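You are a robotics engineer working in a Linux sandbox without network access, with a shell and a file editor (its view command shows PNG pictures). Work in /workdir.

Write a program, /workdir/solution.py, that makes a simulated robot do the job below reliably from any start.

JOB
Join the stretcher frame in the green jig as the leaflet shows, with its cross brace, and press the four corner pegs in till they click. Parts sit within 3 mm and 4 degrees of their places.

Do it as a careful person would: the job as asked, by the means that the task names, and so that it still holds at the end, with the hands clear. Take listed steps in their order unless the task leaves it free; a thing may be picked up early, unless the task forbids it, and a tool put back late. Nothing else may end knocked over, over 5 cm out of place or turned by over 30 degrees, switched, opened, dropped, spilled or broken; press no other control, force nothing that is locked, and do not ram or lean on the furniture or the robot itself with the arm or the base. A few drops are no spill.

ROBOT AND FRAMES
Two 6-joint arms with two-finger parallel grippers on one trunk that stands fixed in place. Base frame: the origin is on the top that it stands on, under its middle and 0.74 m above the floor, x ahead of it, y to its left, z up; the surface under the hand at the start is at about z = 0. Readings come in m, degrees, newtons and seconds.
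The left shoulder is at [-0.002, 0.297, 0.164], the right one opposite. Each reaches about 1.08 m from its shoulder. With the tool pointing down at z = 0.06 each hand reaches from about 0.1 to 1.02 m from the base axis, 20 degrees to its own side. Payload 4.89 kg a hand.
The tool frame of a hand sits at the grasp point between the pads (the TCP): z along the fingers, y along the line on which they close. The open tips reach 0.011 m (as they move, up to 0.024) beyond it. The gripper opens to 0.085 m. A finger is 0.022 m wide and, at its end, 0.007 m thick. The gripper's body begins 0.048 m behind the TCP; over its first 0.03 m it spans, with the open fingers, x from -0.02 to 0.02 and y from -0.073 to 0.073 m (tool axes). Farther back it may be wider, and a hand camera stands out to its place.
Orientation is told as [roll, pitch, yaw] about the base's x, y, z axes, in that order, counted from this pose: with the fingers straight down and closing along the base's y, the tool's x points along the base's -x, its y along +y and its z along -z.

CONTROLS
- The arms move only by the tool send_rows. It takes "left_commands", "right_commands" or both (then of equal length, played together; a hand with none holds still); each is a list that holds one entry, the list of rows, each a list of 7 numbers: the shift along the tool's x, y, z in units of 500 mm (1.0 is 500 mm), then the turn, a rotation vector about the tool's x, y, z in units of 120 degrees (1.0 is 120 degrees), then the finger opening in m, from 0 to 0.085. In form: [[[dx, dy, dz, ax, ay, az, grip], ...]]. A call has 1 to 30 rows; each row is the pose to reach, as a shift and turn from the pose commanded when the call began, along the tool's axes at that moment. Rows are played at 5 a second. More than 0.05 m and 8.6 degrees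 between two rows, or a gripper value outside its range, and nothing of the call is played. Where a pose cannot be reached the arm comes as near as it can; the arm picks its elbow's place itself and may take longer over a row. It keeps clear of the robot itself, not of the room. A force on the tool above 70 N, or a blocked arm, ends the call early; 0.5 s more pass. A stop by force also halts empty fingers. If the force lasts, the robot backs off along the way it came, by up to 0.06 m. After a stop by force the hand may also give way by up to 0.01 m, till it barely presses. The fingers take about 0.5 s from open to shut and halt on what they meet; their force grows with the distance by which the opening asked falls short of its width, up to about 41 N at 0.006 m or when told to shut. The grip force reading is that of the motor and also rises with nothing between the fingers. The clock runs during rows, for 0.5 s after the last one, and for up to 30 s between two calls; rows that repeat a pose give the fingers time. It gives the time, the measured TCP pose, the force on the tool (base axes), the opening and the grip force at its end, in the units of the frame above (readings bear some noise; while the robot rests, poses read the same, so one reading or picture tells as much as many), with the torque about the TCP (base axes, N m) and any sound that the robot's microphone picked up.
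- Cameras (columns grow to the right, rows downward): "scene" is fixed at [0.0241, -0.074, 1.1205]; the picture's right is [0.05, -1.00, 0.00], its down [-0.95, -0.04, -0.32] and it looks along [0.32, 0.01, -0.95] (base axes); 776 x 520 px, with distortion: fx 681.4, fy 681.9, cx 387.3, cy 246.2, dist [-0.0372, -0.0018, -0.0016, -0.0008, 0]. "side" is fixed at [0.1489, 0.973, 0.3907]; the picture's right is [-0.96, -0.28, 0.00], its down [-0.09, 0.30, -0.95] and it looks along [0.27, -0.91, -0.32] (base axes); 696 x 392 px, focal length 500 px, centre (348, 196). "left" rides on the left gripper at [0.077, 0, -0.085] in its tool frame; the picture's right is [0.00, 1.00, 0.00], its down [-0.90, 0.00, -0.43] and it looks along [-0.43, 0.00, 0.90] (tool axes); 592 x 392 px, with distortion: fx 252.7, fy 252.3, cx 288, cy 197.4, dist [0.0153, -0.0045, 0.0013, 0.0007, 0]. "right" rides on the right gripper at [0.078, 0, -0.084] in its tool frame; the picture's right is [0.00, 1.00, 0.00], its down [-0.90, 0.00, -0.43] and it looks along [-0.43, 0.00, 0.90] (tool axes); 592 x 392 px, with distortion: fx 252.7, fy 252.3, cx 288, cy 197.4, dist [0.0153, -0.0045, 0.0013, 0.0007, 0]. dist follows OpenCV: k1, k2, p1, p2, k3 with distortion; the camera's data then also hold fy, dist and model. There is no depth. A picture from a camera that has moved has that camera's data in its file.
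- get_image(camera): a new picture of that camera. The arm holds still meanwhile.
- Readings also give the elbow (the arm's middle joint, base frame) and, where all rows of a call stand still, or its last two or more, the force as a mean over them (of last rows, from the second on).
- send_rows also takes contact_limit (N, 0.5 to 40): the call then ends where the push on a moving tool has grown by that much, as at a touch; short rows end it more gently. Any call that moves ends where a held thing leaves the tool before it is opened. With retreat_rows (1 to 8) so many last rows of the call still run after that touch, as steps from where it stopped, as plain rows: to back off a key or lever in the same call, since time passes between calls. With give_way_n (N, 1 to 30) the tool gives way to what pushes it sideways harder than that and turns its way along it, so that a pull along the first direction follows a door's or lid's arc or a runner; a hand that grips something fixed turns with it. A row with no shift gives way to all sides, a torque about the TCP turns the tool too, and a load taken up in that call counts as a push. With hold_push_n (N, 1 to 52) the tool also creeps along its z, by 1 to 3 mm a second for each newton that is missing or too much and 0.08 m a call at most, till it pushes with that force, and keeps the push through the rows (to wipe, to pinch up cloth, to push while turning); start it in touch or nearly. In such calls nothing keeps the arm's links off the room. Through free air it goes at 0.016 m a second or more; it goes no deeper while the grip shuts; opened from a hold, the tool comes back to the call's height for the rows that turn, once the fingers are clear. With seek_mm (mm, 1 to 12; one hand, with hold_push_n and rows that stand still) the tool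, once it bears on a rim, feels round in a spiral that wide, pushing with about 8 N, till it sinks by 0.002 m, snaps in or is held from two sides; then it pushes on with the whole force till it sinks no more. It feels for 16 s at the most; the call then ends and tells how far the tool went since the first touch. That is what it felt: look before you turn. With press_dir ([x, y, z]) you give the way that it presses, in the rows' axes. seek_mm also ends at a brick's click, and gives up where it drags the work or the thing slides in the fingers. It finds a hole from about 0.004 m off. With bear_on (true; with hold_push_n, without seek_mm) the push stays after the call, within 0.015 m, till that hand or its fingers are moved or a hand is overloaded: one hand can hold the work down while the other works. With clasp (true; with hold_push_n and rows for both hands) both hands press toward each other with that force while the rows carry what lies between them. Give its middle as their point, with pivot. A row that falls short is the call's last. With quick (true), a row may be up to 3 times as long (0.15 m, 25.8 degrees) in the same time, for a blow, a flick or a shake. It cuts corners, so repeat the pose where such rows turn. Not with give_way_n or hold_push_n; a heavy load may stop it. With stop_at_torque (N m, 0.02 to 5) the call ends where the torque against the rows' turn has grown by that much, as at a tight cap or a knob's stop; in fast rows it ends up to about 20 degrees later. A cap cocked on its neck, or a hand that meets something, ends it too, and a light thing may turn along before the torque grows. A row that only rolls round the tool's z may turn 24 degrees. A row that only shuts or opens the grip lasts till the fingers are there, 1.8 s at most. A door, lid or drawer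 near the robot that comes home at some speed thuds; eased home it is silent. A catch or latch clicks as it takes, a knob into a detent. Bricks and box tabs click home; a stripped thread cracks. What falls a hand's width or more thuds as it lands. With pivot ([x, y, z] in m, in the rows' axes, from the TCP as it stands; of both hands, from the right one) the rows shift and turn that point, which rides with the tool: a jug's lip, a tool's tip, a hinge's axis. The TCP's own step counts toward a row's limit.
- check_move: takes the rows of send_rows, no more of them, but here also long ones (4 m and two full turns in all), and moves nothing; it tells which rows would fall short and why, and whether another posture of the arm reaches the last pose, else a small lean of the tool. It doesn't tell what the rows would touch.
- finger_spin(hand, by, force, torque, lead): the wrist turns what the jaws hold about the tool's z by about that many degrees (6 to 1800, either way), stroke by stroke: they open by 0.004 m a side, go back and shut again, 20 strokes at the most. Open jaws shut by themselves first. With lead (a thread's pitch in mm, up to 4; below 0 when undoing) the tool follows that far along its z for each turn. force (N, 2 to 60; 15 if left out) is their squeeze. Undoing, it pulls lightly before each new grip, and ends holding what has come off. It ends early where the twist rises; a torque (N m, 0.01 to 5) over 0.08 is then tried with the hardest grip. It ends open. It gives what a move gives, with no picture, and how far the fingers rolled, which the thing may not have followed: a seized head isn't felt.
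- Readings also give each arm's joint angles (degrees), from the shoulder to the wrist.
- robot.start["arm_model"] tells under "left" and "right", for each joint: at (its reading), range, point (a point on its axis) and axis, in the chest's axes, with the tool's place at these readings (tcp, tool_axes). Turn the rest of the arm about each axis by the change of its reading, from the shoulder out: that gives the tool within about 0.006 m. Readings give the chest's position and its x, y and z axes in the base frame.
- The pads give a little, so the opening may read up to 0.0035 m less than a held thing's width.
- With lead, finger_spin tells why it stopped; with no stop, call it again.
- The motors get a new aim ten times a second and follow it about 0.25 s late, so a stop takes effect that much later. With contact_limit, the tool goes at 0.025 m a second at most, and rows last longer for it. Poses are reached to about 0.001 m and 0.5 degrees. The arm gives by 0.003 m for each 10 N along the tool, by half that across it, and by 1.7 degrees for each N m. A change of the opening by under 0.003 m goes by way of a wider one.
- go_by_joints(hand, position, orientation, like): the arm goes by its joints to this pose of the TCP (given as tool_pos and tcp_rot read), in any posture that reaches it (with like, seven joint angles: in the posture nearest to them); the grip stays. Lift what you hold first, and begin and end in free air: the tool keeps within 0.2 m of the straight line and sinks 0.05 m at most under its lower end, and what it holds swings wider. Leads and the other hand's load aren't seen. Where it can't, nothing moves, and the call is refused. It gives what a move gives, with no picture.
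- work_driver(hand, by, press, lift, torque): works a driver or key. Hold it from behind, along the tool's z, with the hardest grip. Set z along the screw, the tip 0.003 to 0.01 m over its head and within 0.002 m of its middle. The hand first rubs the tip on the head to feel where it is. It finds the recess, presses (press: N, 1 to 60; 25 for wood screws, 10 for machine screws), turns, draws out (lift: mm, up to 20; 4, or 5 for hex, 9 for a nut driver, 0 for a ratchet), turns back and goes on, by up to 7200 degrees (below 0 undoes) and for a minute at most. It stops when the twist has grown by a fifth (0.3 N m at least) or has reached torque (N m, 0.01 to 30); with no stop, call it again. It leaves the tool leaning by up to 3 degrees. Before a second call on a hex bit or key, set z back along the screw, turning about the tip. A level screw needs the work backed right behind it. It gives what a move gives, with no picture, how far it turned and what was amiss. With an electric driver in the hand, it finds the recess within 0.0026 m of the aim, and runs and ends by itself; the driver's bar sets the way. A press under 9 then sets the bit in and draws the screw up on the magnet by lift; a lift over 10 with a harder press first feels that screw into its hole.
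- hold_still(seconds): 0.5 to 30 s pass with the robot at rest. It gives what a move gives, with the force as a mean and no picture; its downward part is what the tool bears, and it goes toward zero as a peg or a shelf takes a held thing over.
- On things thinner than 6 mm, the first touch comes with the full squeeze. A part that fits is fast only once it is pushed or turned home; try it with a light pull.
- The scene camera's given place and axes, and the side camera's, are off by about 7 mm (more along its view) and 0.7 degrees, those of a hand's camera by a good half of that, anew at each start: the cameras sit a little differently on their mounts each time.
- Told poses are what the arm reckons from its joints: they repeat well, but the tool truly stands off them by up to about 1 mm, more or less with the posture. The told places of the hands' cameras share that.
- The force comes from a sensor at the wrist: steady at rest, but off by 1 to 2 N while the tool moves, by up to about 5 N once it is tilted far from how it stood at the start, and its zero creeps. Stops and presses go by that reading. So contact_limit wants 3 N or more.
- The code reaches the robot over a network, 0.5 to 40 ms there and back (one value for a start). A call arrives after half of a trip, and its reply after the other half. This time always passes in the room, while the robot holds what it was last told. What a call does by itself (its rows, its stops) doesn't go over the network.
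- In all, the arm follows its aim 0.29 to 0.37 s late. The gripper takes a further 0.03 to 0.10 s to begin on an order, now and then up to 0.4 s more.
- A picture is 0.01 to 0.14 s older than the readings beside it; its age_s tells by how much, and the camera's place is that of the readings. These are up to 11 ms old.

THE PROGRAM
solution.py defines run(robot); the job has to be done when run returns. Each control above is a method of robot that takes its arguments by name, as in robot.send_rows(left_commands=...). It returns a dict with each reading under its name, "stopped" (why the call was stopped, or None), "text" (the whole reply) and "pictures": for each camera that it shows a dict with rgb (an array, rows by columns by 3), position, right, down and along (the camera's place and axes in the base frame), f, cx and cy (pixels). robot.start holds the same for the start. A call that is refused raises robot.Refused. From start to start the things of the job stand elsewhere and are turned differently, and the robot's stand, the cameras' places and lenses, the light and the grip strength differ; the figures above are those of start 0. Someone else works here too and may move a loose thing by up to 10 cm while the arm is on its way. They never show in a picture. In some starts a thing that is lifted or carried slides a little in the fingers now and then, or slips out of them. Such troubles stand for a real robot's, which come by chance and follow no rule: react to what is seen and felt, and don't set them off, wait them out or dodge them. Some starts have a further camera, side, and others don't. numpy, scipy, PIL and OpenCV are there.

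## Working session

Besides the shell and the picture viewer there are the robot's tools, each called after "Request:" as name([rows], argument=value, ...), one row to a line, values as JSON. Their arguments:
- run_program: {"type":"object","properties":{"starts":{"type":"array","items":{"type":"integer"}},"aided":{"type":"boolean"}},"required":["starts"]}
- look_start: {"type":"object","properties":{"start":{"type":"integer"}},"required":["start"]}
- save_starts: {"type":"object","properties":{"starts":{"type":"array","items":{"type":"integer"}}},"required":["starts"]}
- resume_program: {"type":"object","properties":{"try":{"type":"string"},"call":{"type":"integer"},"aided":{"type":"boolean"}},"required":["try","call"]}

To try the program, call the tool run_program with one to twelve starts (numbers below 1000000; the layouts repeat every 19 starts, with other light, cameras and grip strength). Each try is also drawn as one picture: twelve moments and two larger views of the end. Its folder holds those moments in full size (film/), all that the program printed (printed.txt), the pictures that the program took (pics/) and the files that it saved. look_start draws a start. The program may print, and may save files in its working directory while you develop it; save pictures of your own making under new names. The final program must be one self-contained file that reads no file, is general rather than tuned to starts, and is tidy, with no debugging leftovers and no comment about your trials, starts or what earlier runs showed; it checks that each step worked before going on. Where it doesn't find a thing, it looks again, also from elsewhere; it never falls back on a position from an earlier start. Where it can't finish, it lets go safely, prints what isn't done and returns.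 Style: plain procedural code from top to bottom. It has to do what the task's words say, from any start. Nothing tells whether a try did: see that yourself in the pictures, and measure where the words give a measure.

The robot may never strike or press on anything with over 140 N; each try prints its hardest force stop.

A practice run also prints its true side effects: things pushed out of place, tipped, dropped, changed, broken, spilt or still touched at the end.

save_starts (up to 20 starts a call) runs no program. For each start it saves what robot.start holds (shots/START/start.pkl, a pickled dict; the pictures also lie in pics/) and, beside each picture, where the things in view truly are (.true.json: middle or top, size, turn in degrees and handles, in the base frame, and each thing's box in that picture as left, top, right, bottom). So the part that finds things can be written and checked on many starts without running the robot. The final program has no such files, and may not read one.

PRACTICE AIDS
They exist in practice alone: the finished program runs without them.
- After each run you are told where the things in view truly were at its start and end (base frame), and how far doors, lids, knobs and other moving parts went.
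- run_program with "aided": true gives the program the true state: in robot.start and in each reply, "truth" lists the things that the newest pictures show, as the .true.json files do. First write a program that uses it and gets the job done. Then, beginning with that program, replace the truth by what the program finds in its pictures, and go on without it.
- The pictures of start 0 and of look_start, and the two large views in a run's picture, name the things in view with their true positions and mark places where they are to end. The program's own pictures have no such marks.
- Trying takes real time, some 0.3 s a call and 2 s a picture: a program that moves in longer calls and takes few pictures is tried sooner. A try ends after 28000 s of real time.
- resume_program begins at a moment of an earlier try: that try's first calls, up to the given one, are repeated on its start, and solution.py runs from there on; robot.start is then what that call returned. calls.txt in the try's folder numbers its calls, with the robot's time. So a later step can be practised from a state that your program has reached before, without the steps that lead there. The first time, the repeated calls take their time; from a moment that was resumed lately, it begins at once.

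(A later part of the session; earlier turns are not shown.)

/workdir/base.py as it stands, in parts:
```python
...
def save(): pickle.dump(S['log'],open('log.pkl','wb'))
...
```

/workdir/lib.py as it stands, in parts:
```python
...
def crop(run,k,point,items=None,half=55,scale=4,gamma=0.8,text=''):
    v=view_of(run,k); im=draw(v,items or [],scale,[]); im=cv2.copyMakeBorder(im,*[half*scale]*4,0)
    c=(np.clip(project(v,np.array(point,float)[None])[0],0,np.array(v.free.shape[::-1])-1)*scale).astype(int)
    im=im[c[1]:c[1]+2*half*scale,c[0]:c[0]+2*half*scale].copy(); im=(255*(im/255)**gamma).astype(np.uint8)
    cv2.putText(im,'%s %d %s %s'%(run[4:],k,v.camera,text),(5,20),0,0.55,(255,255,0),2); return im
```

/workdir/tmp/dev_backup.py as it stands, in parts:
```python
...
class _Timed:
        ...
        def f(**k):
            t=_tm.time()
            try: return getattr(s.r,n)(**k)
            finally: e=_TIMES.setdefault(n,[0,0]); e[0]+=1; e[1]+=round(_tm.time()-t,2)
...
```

Request:
run_program(starts=[204817,319552,427306,538941,642078,753619,861243,972385,18734,29460,36127,47893], aided=false)

```text
start 204817: the program ran to its end; ended at 1009 s after 581 calls; force stops 0; side effects: none; picture: runs/044_start204817/film.png
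truly, at the start (base frame, m): stretcher jig middle [0.265, 0.087, 0.028], turned -173.0 degrees; long stretcher bar middle [0.286, 0.276, 0.023], turned 177.0 degrees; short stretcher bar middle [0.361, -0.102, 0.023], turned 3.0 degrees; long stretcher bar middle [0.39, 0.39, 0.023], turned 13.0 degrees; short stretcher bar middle [0.307, -0.345, 0.009], turned -176.0 degrees; cross brace middle [0.315, 0.517, 0.009], turned 179.0 degrees; corner peg middle [0.135, -0.254, 0.014], turned 150.0 degrees; corner peg middle [0.244, -0.168, 0.028], turned 21.0 degrees; corner peg middle [0.305, -0.169, 0.028], turned -105.0 degrees; corner peg middle [0.483, -0.201, 0.014], turned 114.0 degrees; stretcher leaflet middle [0.586, 0.116, 0.133], turned -90.0 degrees; stretcher work board middle [0.309, 0.098, 0.016], turned -90.0 degrees
truly, at the end (base frame, m): stretcher jig middle [0.265, 0.087, 0.028], turned -173.0 degrees; long stretcher bar middle [0.276, 0.002, 0.043], turned 7.0 degrees; short stretcher bar middle [0.375, 0.101, 0.043], turned 97.0 degrees; long stretcher bar middle [0.254, 0.172, 0.043], turned 7.0 degrees; short stretcher bar middle [0.155, 0.073, 0.043], turned 97.0 degrees; cross brace middle [0.265, 0.088, 0.043], turned -83.0 degrees; corner peg middle [0.144, 0.158, 0.049], turned -174.0 degrees; corner peg middle [0.386, 0.016, 0.05], turned 42.0 degrees; corner peg middle [0.166, -0.012, 0.05], turned -74.0 degrees; corner peg middle [0.364, 0.186, 0.05], turned 151.0 degrees; stretcher leaflet middle [0.586, 0.116, 0.133], turned -90.0 degrees; stretcher work board middle [0.309, 0.098, 0.016], turned -90.0 degrees
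The frame is joined, and its four pegs are pressed home.

start 319552: the program ran to its end; ended at 999 s after 569 calls; force stops 0; side effects: none; picture: runs/044_start319552/film.png
truly, at the start (base frame, m): stretcher jig middle [0.309, 0.098, 0.028], turned -90.0 degrees; long stretcher bar middle [0.309, 0.3, 0.023], turned 0.0 degrees; short stretcher bar middle [0.292, -0.136, 0.023], turned 177.0 degrees; long stretcher bar middle [0.325, 0.371, 0.023], turned -169.0 degrees; short stretcher bar middle [0.273, -0.199, 0.023], turned 6.0 degrees; cross brace middle [0.247, 0.463, 0.023], turned -177.0 degrees; corner peg middle [0.429, -0.156, 0.028], turned -173.0 degrees; corner peg middle [0.142, -0.056, 0.014], turned -179.0 degrees; corner peg middle [0.469, -0.216, 0.014], turned 151.0 degrees; corner peg middle [0.24, -0.341, 0.014], turned -76.0 degrees; stretcher leaflet middle [0.58, 0.102, 0.133], turned -91.0 degrees; stretcher work board middle [0.309, 0.098, 0.016], turned -90.0 degrees
truly, at the end (base frame, m): stretcher jig middle [0.309, 0.098, 0.028], turned -90.0 degrees; long stretcher bar middle [0.223, 0.098, 0.043], turned -90.0 degrees; short stretcher bar middle [0.309, 0.209, 0.043], turned 180.0 degrees; long stretcher bar middle [0.395, 0.098, 0.043], turned -90.0 degrees; short stretcher bar middle [0.31, -0.013, 0.043], turned 0.0 degrees; cross brace middle [0.31, 0.098, 0.043], turned 180.0 degrees; corner peg middle [0.224, -0.013, 0.05], turned -148.0 degrees; corner peg middle [0.394, 0.209, 0.05], turned -16.0 degrees; corner peg middle [0.395, -0.013, 0.05], turned 170.0 degrees; corner peg middle [0.223, 0.209, 0.049], turned -34.0 degrees; stretcher leaflet middle [0.58, 0.102, 0.133],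 turned -91.0 degrees; stretcher work board middle [0.309, 0.098, 0.016], turned -90.0 degrees
Setback: the left hand was stopped: stopped in row 4 (left hand): the held thing left the tool; the commanded pose is now the measured one.
The long bar has left the fingers.
The frame is joined, and its four pegs are pressed home.

start 427306: the program ran to its end; ended at 1268 s after 741 calls; force stops 0; side effects: none; picture: runs/044_start427306/film.png
truly, at the start (base frame, m): stretcher jig middle [0.324, 0.11, 0.028], turned 88.0 degrees; long stretcher bar middle [0.309, 0.3, 0.023], turned 0.0 degrees; short stretcher bar middle [0.309, -0.104, 0.023], turned 0.0 degrees; long stretcher bar middle [0.386, 0.353, 0.023], turned -3.0 degrees; short stretcher bar middle [0.303, -0.205, 0.023], turned -8.0 degrees; cross brace middle [0.249, 0.551, 0.009], turned -168.0 degrees; corner peg middle [0.136, -0.196, 0.014], turned 89.0 degrees; corner peg middle [0.232, -0.35, 0.014], turned -71.0 degrees; corner peg middle [0.351, -0.311, 0.014], turned -149.0 degrees; corner peg middle [0.166, -0.023, 0.028], turned 71.0 degrees; stretcher leaflet middle [0.577, 0.098, 0.133], turned -90.0 degrees; stretcher work board middle [0.309, 0.098, 0.016], turned -90.0 degrees
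truly, at the end (base frame, m): stretcher jig middle [0.324, 0.11, 0.028], turned 88.0 degrees; long stretcher bar middle [0.239, 0.112, 0.043], turned 89.0 degrees; short stretcher bar middle [0.321, -0.001, 0.043], turned -1.0 degrees; long stretcher bar middle [0.409, 0.108, 0.043], turned -91.0 degrees; short stretcher bar middle [0.327, 0.221, 0.043], turned -1.0 degrees; cross brace middle [0.324, 0.11, 0.043], turned 179.0 degrees; corner peg middle [0.236, 0.001, 0.05], turned 115.0 degrees; corner peg middle [0.241, 0.223, 0.049], turned -26.0 degrees; corner peg middle [0.412, 0.219, 0.05], turned -49.0 degrees; corner peg middle [0.407, -0.003, 0.05], turned 40.0 degrees; stretcher leaflet middle [0.577, 0.098, 0.133], turned -90.0 degrees; stretcher work board middle [0.309, 0.098, 0.016], turned -90.0 degrees
Setback: the left arm was stopped: stopped in row 12 (left hand): the held thing left the tool; the commanded pose is now the measured one.
The cross brace has left the fingers.
Setback: no arm has a way to the cross brace.
The frame is joined, and its four pegs are pressed home.

start 538941: the program ran to its end; ended at 939 s after 554 calls; force stops 0; side effects: none; picture: runs/044_start538941/film.png
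truly, at the start (base frame, m): stretcher jig middle [0.33, 0.11, 0.028], turned 93.0 degrees; long stretcher bar middle [0.309, 0.3, 0.023], turned 0.0 degrees; short stretcher bar middle [0.219, -0.116, 0.023], turned -2.0 degrees; long stretcher bar middle [0.309, 0.368, 0.023], turned 0.0 degrees; short stretcher bar middle [0.476, -0.318, 0.009], turned -124.0 degrees; cross brace middle [0.332, 0.508, 0.021], turned 60.0 degrees; corner peg middle [0.136, -0.012, 0.014], turned 163.0 degrees; corner peg middle [0.318, -0.208, 0.028], turned -114.0 degrees; corner peg middle [0.141, -0.067, 0.014], turned 158.0 degrees; corner peg middle [0.184, -0.262, 0.028], turned -24.0 degrees; stretcher leaflet middle [0.577, 0.098, 0.133], turned -90.0 degrees; stretcher work board middle [0.309, 0.098, 0.016], turned -90.0 degrees
truly, at the end (base frame, m): stretcher jig middle [0.33, 0.11, 0.028], turned 93.0 degrees; long stretcher bar middle [0.245, 0.105, 0.043], turned 93.0 degrees; short stretcher bar middle [0.324, 0.221, 0.043], turned 3.0 degrees; long stretcher bar middle [0.416, 0.115, 0.043], turned 93.0 degrees; short stretcher bar middle [0.337, -0.001, 0.043], turned -176.0 degrees; cross brace middle [0.33, 0.11, 0.043], turned 3.0 degrees; corner peg middle [0.252, -0.006, 0.05], turned 47.0 degrees; corner peg middle [0.422, 0.004, 0.05], turned -99.0 degrees; corner peg middle [0.409, 0.226, 0.05], turned -28.0 degrees; corner peg middle [0.239, 0.215, 0.05], turned -4.0 degrees; stretcher leaflet middle [0.577, 0.098, 0.133], turned -90.0 degrees; stretcher work board middle [0.309, 0.098, 0.016], turned -90.0 degrees
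The frame is joined, and its four pegs are pressed home.

start 642078: the program ran to its end; ended at 969 s after 569 calls; force stops 0; side effects: none; picture: runs/044_start642078/film.png
truly, at the start (base frame, m): stretcher jig middle [0.359, 0.098, 0.028], turned -90.0 degrees; long stretcher bar middle [0.359, 0.3, 0.023], turned 0.0 degrees; short stretcher bar middle [0.359, -0.104, 0.023], turned 0.0 degrees; long stretcher bar middle [0.359, 0.368, 0.023], turned 0.0 degrees; short stretcher bar middle [0.214, -0.321, 0.02], turned -106.0 degrees; cross brace middle [0.348, 0.491, 0.023], turned 55.0 degrees; corner peg middle [0.473, -0.32, 0.014], turned 118.0 degrees; corner peg middle [0.337, -0.326, 0.014], turned -124.0 degrees; corner peg middle [0.183, -0.138, 0.014], turned 173.0 degrees; corner peg middle [0.428, -0.202, 0.028], turned 155.0 degrees; stretcher leaflet middle [0.628, 0.104, 0.133], turned -90.0 degrees; stretcher work board middle [0.359, 0.098, 0.016], turned -90.0 degrees
truly, at the end (base frame, m): stretcher jig middle [0.359, 0.098, 0.028], turned -90.0 degrees; long stretcher bar middle [0.444, 0.098, 0.043], turned -90.0 degrees; short stretcher bar middle [0.36, -0.013, 0.043], turned 0.0 degrees; long stretcher bar middle [0.273, 0.098, 0.043], turned 90.0 degrees; short stretcher bar middle [0.358, 0.209, 0.043], turned 0.0 degrees; cross brace middle [0.359, 0.098, 0.043], turned 0.0 degrees; corner peg middle [0.444, 0.209, 0.049], turned 172.0 degrees; corner peg middle [0.445, -0.013, 0.05], turned -78.0 degrees; corner peg middle [0.273, 0.209, 0.05], turned -140.0 degrees; corner peg middle [0.274, -0.013, 0.05], turned -175.0 degrees; stretcher leaflet middle [0.628, 0.104, 0.133], turned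 -90.0 degrees; stretcher work board middle [0.359, 0.098, 0.016], turned -90.0 degrees
The frame is joined, and its four pegs are pressed home.

start 753619: the program ran to its end; ended at 1018 s after 600 calls; force stops 0; side effects: none; picture: runs/044_start753619/film.png
truly, at the start (base frame, m): stretcher jig middle [0.359, 0.098, 0.028], turned -90.0 degrees; long stretcher bar middle [0.35, 0.524, 0.009], turned 176.0 degrees; short stretcher bar middle [0.392, -0.157, 0.023], turned 8.0 degrees; long stretcher bar middle [0.359, 0.368, 0.023], turned 0.0 degrees; short stretcher bar middle [0.194, -0.319, 0.009], turned -15.0 degrees; cross brace middle [0.283, 0.455, 0.023], turned -169.0 degrees; corner peg middle [0.545, -0.241, 0.014], turned 42.0 degrees; corner peg middle [0.459, -0.079, 0.028], turned -155.0 degrees; corner peg middle [0.342, -0.347, 0.008], turned -60.0 degrees; corner peg middle [0.436, -0.24, 0.028], turned -108.0 degrees; stretcher leaflet middle [0.634, 0.133, 0.133], turned -90.0 degrees; stretcher work board middle [0.359, 0.098, 0.016], turned -90.0 degrees
truly, at the end (base frame, m): stretcher jig middle [0.359, 0.098, 0.028], turned -90.0 degrees; long stretcher bar middle [0.445, 0.098, 0.043], turned 90.0 degrees; short stretcher bar middle [0.359, -0.013, 0.043], turned 0.0 degrees; long stretcher bar middle [0.274, 0.098, 0.043], turned 90.0 degrees; short stretcher bar middle [0.36, 0.209, 0.043], turned 0.0 degrees; cross brace middle [0.359, 0.098, 0.043], turned 0.0 degrees; corner peg middle [0.274, 0.209, 0.05], turned 103.0 degrees; corner peg middle [0.274, -0.013, 0.05], turned -148.0 degrees; corner peg middle [0.445, 0.209, 0.05], turned -91.0 degrees; corner peg middle [0.444,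 -0.013, 0.05], turned -158.0 degrees; stretcher leaflet middle [0.634, 0.133, 0.133], turned -90.0 degrees; stretcher work board middle [0.359, 0.098, 0.016], turned -90.0 degrees
The frame is joined, and its four pegs are pressed home.

start 861243: the program ran to its end; ended at 952 s after 566 calls; force stops 0; side effects: none; picture: runs/044_start861243/film.png
truly, at the start (base frame, m): stretcher jig middle [0.359, 0.098, 0.028], turned -90.0 degrees; long stretcher bar middle [0.359, 0.3, 0.023], turned 0.0 degrees; short stretcher bar middle [0.359, -0.104, 0.023], turned 0.0 degrees; long stretcher bar middle [0.359, 0.368, 0.023], turned 0.0 degrees; short stretcher bar middle [0.214, -0.321, 0.02], turned -106.0 degrees; cross brace middle [0.348, 0.491, 0.023], turned 55.0 degrees; corner peg middle [0.473, -0.32, 0.014], turned 118.0 degrees; corner peg middle [0.337, -0.326, 0.014], turned -124.0 degrees; corner peg middle [0.183, -0.138, 0.014], turned 173.0 degrees; corner peg middle [0.428, -0.202, 0.028], turned 155.0 degrees; stretcher leaflet middle [0.628, 0.104, 0.133], turned -90.0 degrees; stretcher work board middle [0.359, 0.098, 0.016], turned -90.0 degrees
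truly, at the end (base frame, m): stretcher jig middle [0.359, 0.098, 0.028], turned -90.0 degrees; long stretcher bar middle [0.445, 0.098, 0.043], turned -90.0 degrees; short stretcher bar middle [0.359, -0.013, 0.043], turned 0.0 degrees; long stretcher bar middle [0.273, 0.098, 0.043], turned 90.0 degrees; short stretcher bar middle [0.359, 0.209, 0.043], turned 0.0 degrees; cross brace middle [0.359, 0.098, 0.043], turned 0.0 degrees; corner peg middle [0.445, 0.209, 0.049], turned -167.0 degrees; corner peg middle [0.444, -0.013, 0.05], turned -79.0 degrees; corner peg middle [0.273, 0.209, 0.05], turned -139.0 degrees; corner peg middle [0.273, -0.013, 0.05], turned -174.0 degrees; stretcher leaflet middle [0.628, 0.104, 0.133], turned -90.0 degrees; stretcher work board middle [0.359, 0.098, 0.016], turned -90.0 degrees
The frame is joined, and its four pegs are pressed home.

start 972385: the program ran to its end; ended at 1013 s after 607 calls; force stops 0; side effects: none; picture: runs/044_start972385/film.png
truly, at the start (base frame, m): stretcher jig middle [0.359, 0.098, 0.028], turned -90.0 degrees; long stretcher bar middle [0.35, 0.524, 0.009], turned 176.0 degrees; short stretcher bar middle [0.392, -0.157, 0.023], turned 8.0 degrees; long stretcher bar middle [0.359, 0.368, 0.023], turned 0.0 degrees; short stretcher bar middle [0.194, -0.319, 0.009], turned -15.0 degrees; cross brace middle [0.283, 0.455, 0.023], turned -169.0 degrees; corner peg middle [0.545, -0.241, 0.014], turned 42.0 degrees; corner peg middle [0.459, -0.079, 0.028], turned -155.0 degrees; corner peg middle [0.342, -0.347, 0.008], turned -60.0 degrees; corner peg middle [0.436, -0.24, 0.028], turned -108.0 degrees
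truly, at the end (base frame, m): stretcher jig middle [0.359, 0.098, 0.028], turned -90.0 degrees; long stretcher bar middle [0.445, 0.098, 0.043], turned 90.0 degrees; short stretcher bar middle [0.359, -0.013, 0.043], turned 0.0 degrees; long stretcher bar middle [0.274, 0.098, 0.043], turned 90.0 degrees; short stretcher bar middle [0.359, 0.209, 0.043], turned 0.0 degrees; cross brace middle [0.359, 0.098, 0.043], turned -180.0 degrees; corner peg middle [0.273, 0.21, 0.05], turned 99.0 degrees; corner peg middle [0.274, -0.013, 0.05], turned -123.0 degrees; corner peg middle [0.445, 0.209, 0.05], turned -90.0 degrees; corner peg middle [0.445, -0.013, 0.05], turned -153.0 degrees; stretcher leaflet middle [0.634, 0.133, 0.133], turned -90.0 degrees; stretcher work board middle [0.359, 0.098, 0.016], turned -90.0 degrees
The frame is joined, and its four pegs are pressed home.

start 18734: the program ran to its end; ended at 1132 s after 634 calls; force stops 0; side effects: none; picture: runs/044_start18734/film.png
truly, at the start (base frame, m): stretcher jig middle [0.359, 0.048, 0.028], turned -90.0 degrees; long stretcher bar middle [0.359, 0.25, 0.023], turned 0.0 degrees; short stretcher bar middle [0.337, -0.227, 0.023], turned -158.0 degrees; long stretcher bar middle [0.292, 0.309, 0.023], turned 178.0 degrees; short stretcher bar middle [0.451, -0.409, 0.009], turned 165.0 degrees; cross brace middle [0.428, 0.478, 0.011], turned -6.0 degrees; corner peg middle [0.536, -0.336, 0.014], turned -52.0 degrees; corner peg middle [0.174, -0.255, 0.014], turned -154.0 degrees; corner peg middle [0.171, -0.176, 0.014], turned -147.0 degrees; corner peg middle [0.306, -0.393, 0.014], turned -133.0 degrees; stretcher work board middle [0.359, 0.048, 0.016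], turned -90.0 degrees; stretcher leaflet middle [0.632, 0.051, 0.133], turned -91.0 degrees
truly, at the end (base frame, m): stretcher jig middle [0.359, 0.048, 0.028], turned -90.0 degrees; long stretcher bar middle [0.444, 0.048, 0.043], turned -90.0 degrees; short stretcher bar middle [0.359, -0.063, 0.043], turned 180.0 degrees; long stretcher bar middle [0.273, 0.048, 0.043], turned 90.0 degrees; short stretcher bar middle [0.359, 0.159, 0.043], turned -180.0 degrees; cross brace middle [0.359, 0.048, 0.043], turned 0.0 degrees; corner peg middle [0.444, -0.063, 0.05], turned -10.0 degrees; corner peg middle [0.274, 0.159, 0.05], turned -111.0 degrees; corner peg middle [0.445, 0.159, 0.05], turned -87.0 degrees; corner peg middle [0.273, -0.063, 0.049], turned -120.0 degrees; stretcher leaflet middle [0.632, 0.051, 0.133], turned -91.0 degrees
Setback: the left hand was stopped: stopped in row 8 (left hand): the held thing left the tool; the commanded pose is now the measured one.
The cross brace has left the fingers.
Setback: the left hand was stopped: stopped in row 8 (left hand): the held thing left the tool; the commanded pose is now the measured one.
The cross brace has left the fingers.
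The frame is joined, and its four pegs are pressed home.

start 29460: the program ran to its end; ended at 1098 s after 638 calls; force stops 0; side effects: none; picture: runs/044_start29460/film.png
truly, at the start (base frame, m): stretcher jig middle [0.309, 0.098, 0.028], turned -90.0 degrees; long stretcher bar middle [0.309, 0.3, 0.023], turned 0.0 degrees; short stretcher bar middle [0.292, -0.136, 0.023], turned 177.0 degrees; long stretcher bar middle [0.325, 0.371, 0.023], turned -169.0 degrees; short stretcher bar middle [0.273, -0.199, 0.023], turned 6.0 degrees; cross brace middle [0.247, 0.463, 0.023], turned -177.0 degrees; corner peg middle [0.429, -0.156, 0.028], turned -173.0 degrees; corner peg middle [0.142, -0.056, 0.014], turned -179.0 degrees; corner peg middle [0.469, -0.216, 0.014], turned 151.0 degrees; corner peg middle [0.24, -0.341, 0.014], turned -76.0 degrees; stretcher leaflet middle [0.58, 0.102, 0.133], turned -91.0 degrees; stretcher work board middle [0.309, 0.098, 0.016], turned -90.0 degrees
truly, at the end (base frame, m): stretcher jig middle [0.309, 0.098, 0.028], turned -90.0 degrees; long stretcher bar middle [0.223, 0.098, 0.043], turned -90.0 degrees; short stretcher bar middle [0.309, 0.209, 0.043], turned -180.0 degrees; long stretcher bar middle [0.394, 0.098, 0.043], turned -90.0 degrees; short stretcher bar middle [0.31, -0.014, 0.043], turned 0.0 degrees; cross brace middle [0.309, 0.098, 0.043], turned -180.0 degrees; corner peg middle [0.223, -0.013, 0.05], turned -152.0 degrees; corner peg middle [0.394, 0.209, 0.05], turned -16.0 degrees; corner peg middle [0.395, -0.013, 0.05], turned 175.0 degrees; corner peg middle [0.223, 0.209, 0.049], turned -18.0 degrees; stretcher leaflet middle [0.58, 0.102, 0.133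], turned -91.0 degrees; stretcher work board middle [0.309, 0.098, 0.016], turned -90.0 degrees
Setback: the right hand was stopped: stopped in row 7 (right hand): the held thing left the tool; the commanded pose is now the measured one.
The long bar has left the fingers.
Setback: the cross brace has slid in the fingers.
The frame is joined, and its four pegs are pressed home.

start 36127: the program ran to its end; ended at 1067 s after 626 calls; force stops 0; side effects: none; picture: runs/044_start36127/film.png
truly, at the start (base frame, m): stretcher jig middle [0.276, 0.039, 0.028], turned 0.0 degrees; long stretcher bar middle [0.32, 0.244, 0.023], turned -172.0 degrees; short stretcher bar middle [0.359, -0.154, 0.023], turned 0.0 degrees; long stretcher bar middle [0.384, 0.33, 0.023], turned 3.0 degrees; short stretcher bar middle [0.282, -0.215, 0.023], turned -7.0 degrees; cross brace middle [0.308, 0.418, 0.023], turned -177.0 degrees; corner peg middle [0.448, -0.373, 0.014], turned 96.0 degrees; corner peg middle [0.455, -0.339, 0.028], turned 32.0 degrees; corner peg middle [0.232, -0.289, 0.028], turned 162.0 degrees; corner peg middle [0.531, -0.257, 0.014], turned 135.0 degrees; stretcher leaflet middle [0.627, 0.05, 0.133], turned -90.0 degrees; stretcher work board middle [0.359, 0.048, 0.016], turned -90.0 degrees
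truly, at the end (base frame, m): stretcher jig middle [0.276, 0.039, 0.028], turned 0.0 degrees; long stretcher bar middle [0.275, 0.125, 0.043], turned 180.0 degrees; short stretcher bar middle [0.387, 0.039, 0.043], turned 90.0 degrees; long stretcher bar middle [0.276, -0.046, 0.043], turned 0.0 degrees; short stretcher bar middle [0.165, 0.039, 0.043], turned -90.0 degrees; cross brace middle [0.276, 0.039, 0.043], turned -90.0 degrees; corner peg middle [0.386, 0.125, 0.05], turned 160.0 degrees; corner peg middle [0.165, -0.046, 0.05], turned 168.0 degrees; corner peg middle [0.164, 0.125, 0.05], turned -174.0 degrees; corner peg middle [0.387, -0.047, 0.05], turned 164.0 degrees; stretcher leaflet middle [0.627, 0.05, 0.133], turned -90.0 degrees
Setback: the left arm was stopped: stopped in row 16 (left hand): the held thing left the tool; the commanded pose is now the measured one.
The cross brace has left the fingers.
The frame is joined, and its four pegs are pressed home.

start 47893: the program ran to its end; ended at 993 s after 565 calls; force stops 0; side effects: none; picture: runs/044_start47893/film.png
truly, at the start (base frame, m): stretcher jig middle [0.309, 0.098, 0.028], turned -90.0 degrees; long stretcher bar middle [0.309, 0.3, 0.023], turned 0.0 degrees; short stretcher bar middle [0.478, -0.3, 0.02], turned 123.0 degrees; long stretcher bar middle [0.309, 0.368, 0.023], turned 0.0 degrees; short stretcher bar middle [0.309, -0.172, 0.023], turned 0.0 degrees; cross brace middle [0.297, 0.517, 0.018], turned 19.0 degrees; corner peg middle [0.278, -0.356, 0.014], turned 9.0 degrees; corner peg middle [0.093, -0.194, 0.008], turned -84.0 degrees; corner peg middle [0.122, -0.275, 0.014], turned -128.0 degrees; corner peg middle [0.141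, -0.145, 0.014], turned -87.0 degrees; stretcher leaflet middle [0.577, 0.098, 0.133], turned -90.0 degrees
truly, at the end (base frame, m): stretcher jig middle [0.309, 0.098, 0.028], turned -90.0 degrees; long stretcher bar middle [0.223, 0.098, 0.043], turned 90.0 degrees; short stretcher bar middle [0.309, 0.21, 0.043], turned 180.0 degrees; long stretcher bar middle [0.394, 0.098, 0.043], turned 90.0 degrees; short stretcher bar middle [0.309, -0.013, 0.043], turned 180.0 degrees; cross brace middle [0.309, 0.098, 0.043], turned 180.0 degrees; corner peg middle [0.223, 0.209, 0.049], turned 55.0 degrees; corner peg middle [0.223, -0.013, 0.05], turned -56.0 degrees; corner peg middle [0.395, -0.013, 0.05], turned -64.0 degrees; corner peg middle [0.394, 0.209, 0.05], turned -27.0 degrees; stretcher leaflet middle [0.577, 0.098, 0.133], turned -90.0 degrees; stretcher work board middle [0.309, 0.098, 0.016], turned -90.0 degrees
The frame is joined, and its four pegs are pressed home.
```

```bash
cd /workdir && cmp solution.py runs/044_start47893/solution.py && echo same; ls runs/044_start47893/film; python - <<'E'
import glob
from PIL import Image, ImageDraw
ds=sorted(glob.glob('/workdir/runs/044_*'))
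W,H=480,322
s=Image.new('RGB',(W*4,H*3))
for i,d in enumerate(ds):
    im=Image.open(d+'/film.png').convert('RGB').crop((960,400,1280,600))
    fs=sorted(glob.glob(d+'/film/*.png'))
    fs=[f for f in fs if f.split('/')[-1][:2].isdigit()]
    if fs: im=Image.open(fs[min(11,len(fs)-1)]).convert('RGB')
    im=im.resize((W,H)); ImageDraw.Draw(im).text((4,4),d.split('start')[-1],fill=(255,0,0)); s.paste(im,((i%4)*W,(i//4)*H))
s.save('/workdir/tmp/a.png')
E
grep -n -i -E "open\(|pickle|np\.load|imread|imwrite|truth|trial[s ]run|start [0-9]|debug|todo" solution.py; grep -n "^import\|^from" solution.py; grep -n "#" solution.py | head -60; sed -n 1,14p solution.py
```

```text
same
00_0s.png
01_42s.png
02_85s.png
03_114s.png
04_164s.png
05_230s.png
06_327s.png
07_453s.png
08_623s.png
09_729s.png
10_855s.png
11_993s.png
7:from itertools import islice, product
8:from types import SimpleNamespace as Record
10:import cv2
11:import numpy as np
12:from scipy.spatial.transform import Rotation
26:# ---------------------------------------------------------------- poses
90:# ---------------------------------------------------------------- shapes
91:# A shape has boxes that fill it and edge samples: point, tangent, the normals of both faces, tone.
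202:# The peg's origin is under its head, and its z points from the shaft to the head. It lies either
203:# level on its head or at a slope on rim and tip.
212:# The origins of jig and board are in the middle of their top faces.
224:# The leaflet's origin is in the middle of its lower edge, and its z runs up the leaning sheet.
292:# ---------------------------------------------------------------- the arms
293:# A posture is six joint angles: pan, shoulder, elbow and three of the wrist. The right arm is
294:# the mirror image of the left one.
445:# ---------------------------------------------------------------- moving
631:# ---------------------------------------------------------------- pictures
710:# ---------------------------------------------------------------- fitting shapes to edges
820:# ---------------------------------------------------------------- the room, the jig and the cameras
1013:# ---------------------------------------------------------------- finding the loose parts
1330:# ---------------------------------------------------------------- choosing grasps
1331:# A grasp is the tool's pose in the part's frame, the width between the pads, and a cost.
1587:# ---------------------------------------------------------------- picking up, passing on, putting down
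1588:# The pose of a held part is relative to the tool.
1787:# ---------------------------------------------------------------- joining the frame
"""Joins the stretcher frame in its jig: long bars, cross brace, short bars, corner pegs.

Lengths are in metres and angles in degrees. A pose is a 4 x 4 matrix in the base frame,
unless it is said to be relative to something else. Parts are found by fitting the edges of
their shapes to the hand cameras' pictures.
"""
from itertools import islice, product
from types import SimpleNamespace as Record

import cv2
import numpy as np
from scipy.spatial.transform import Rotation

HANDS = ("left", "right")
```

View /workdir/tmp/a.png

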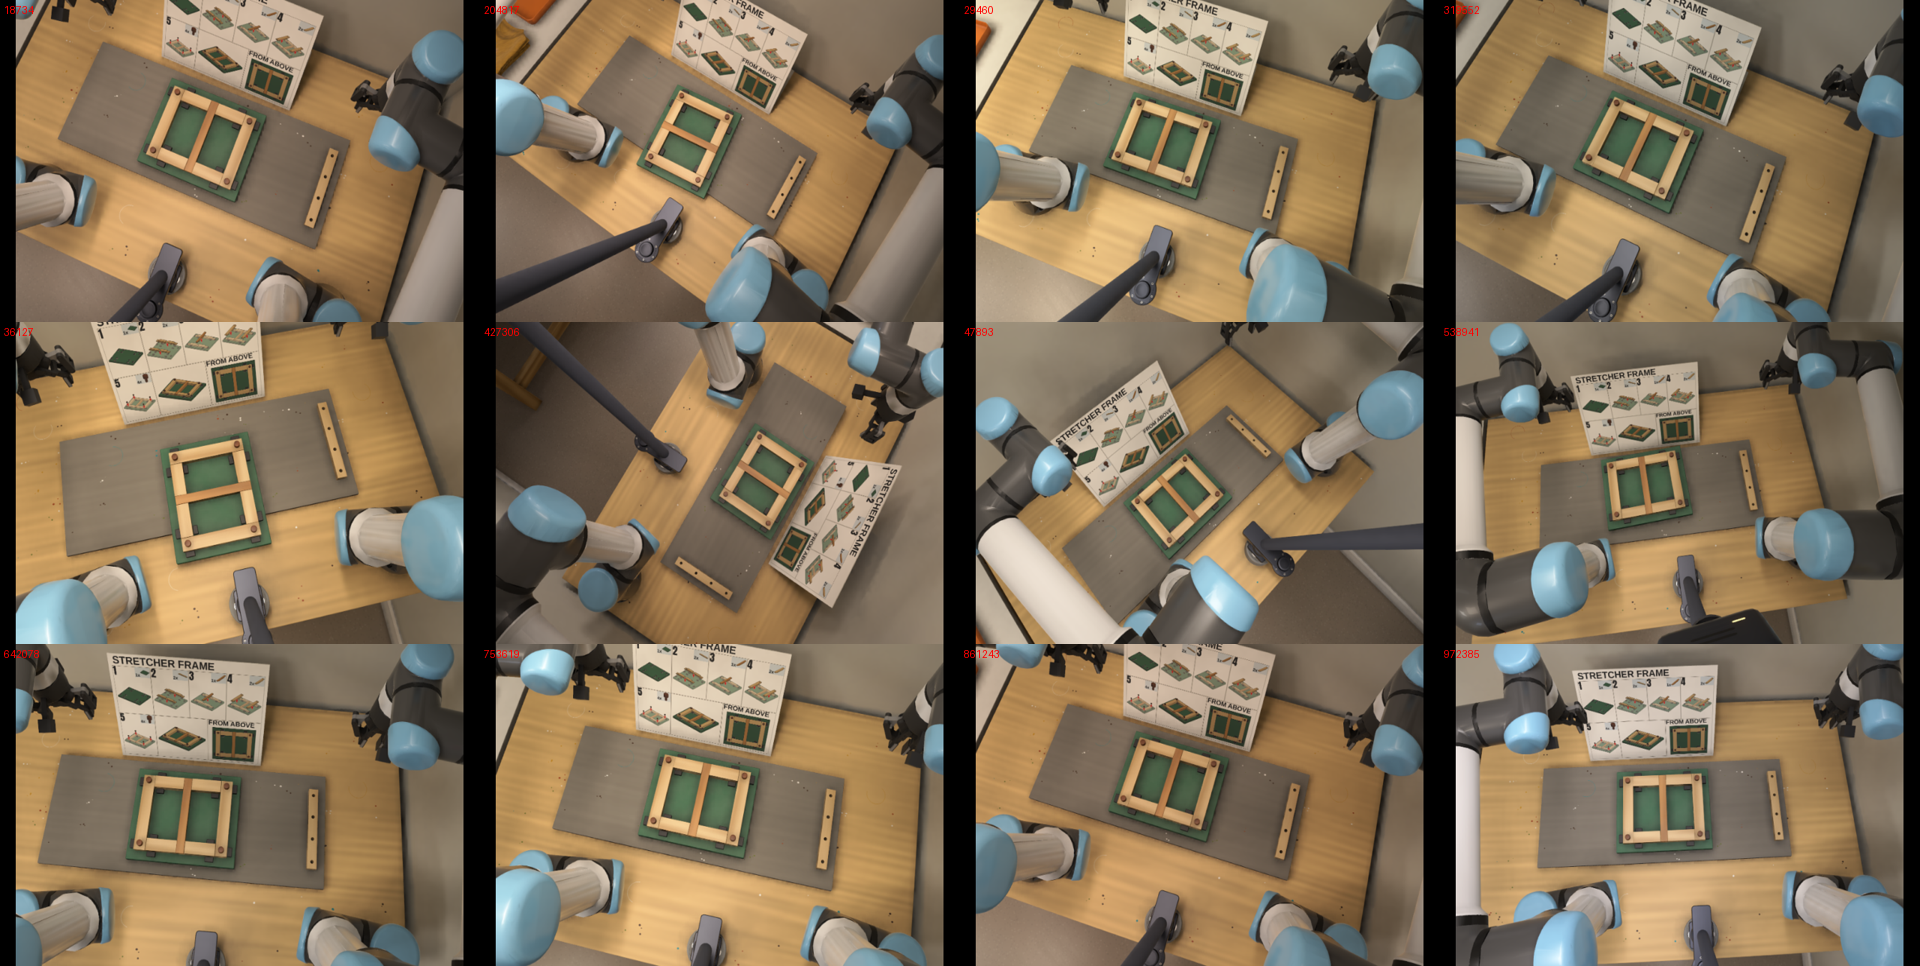

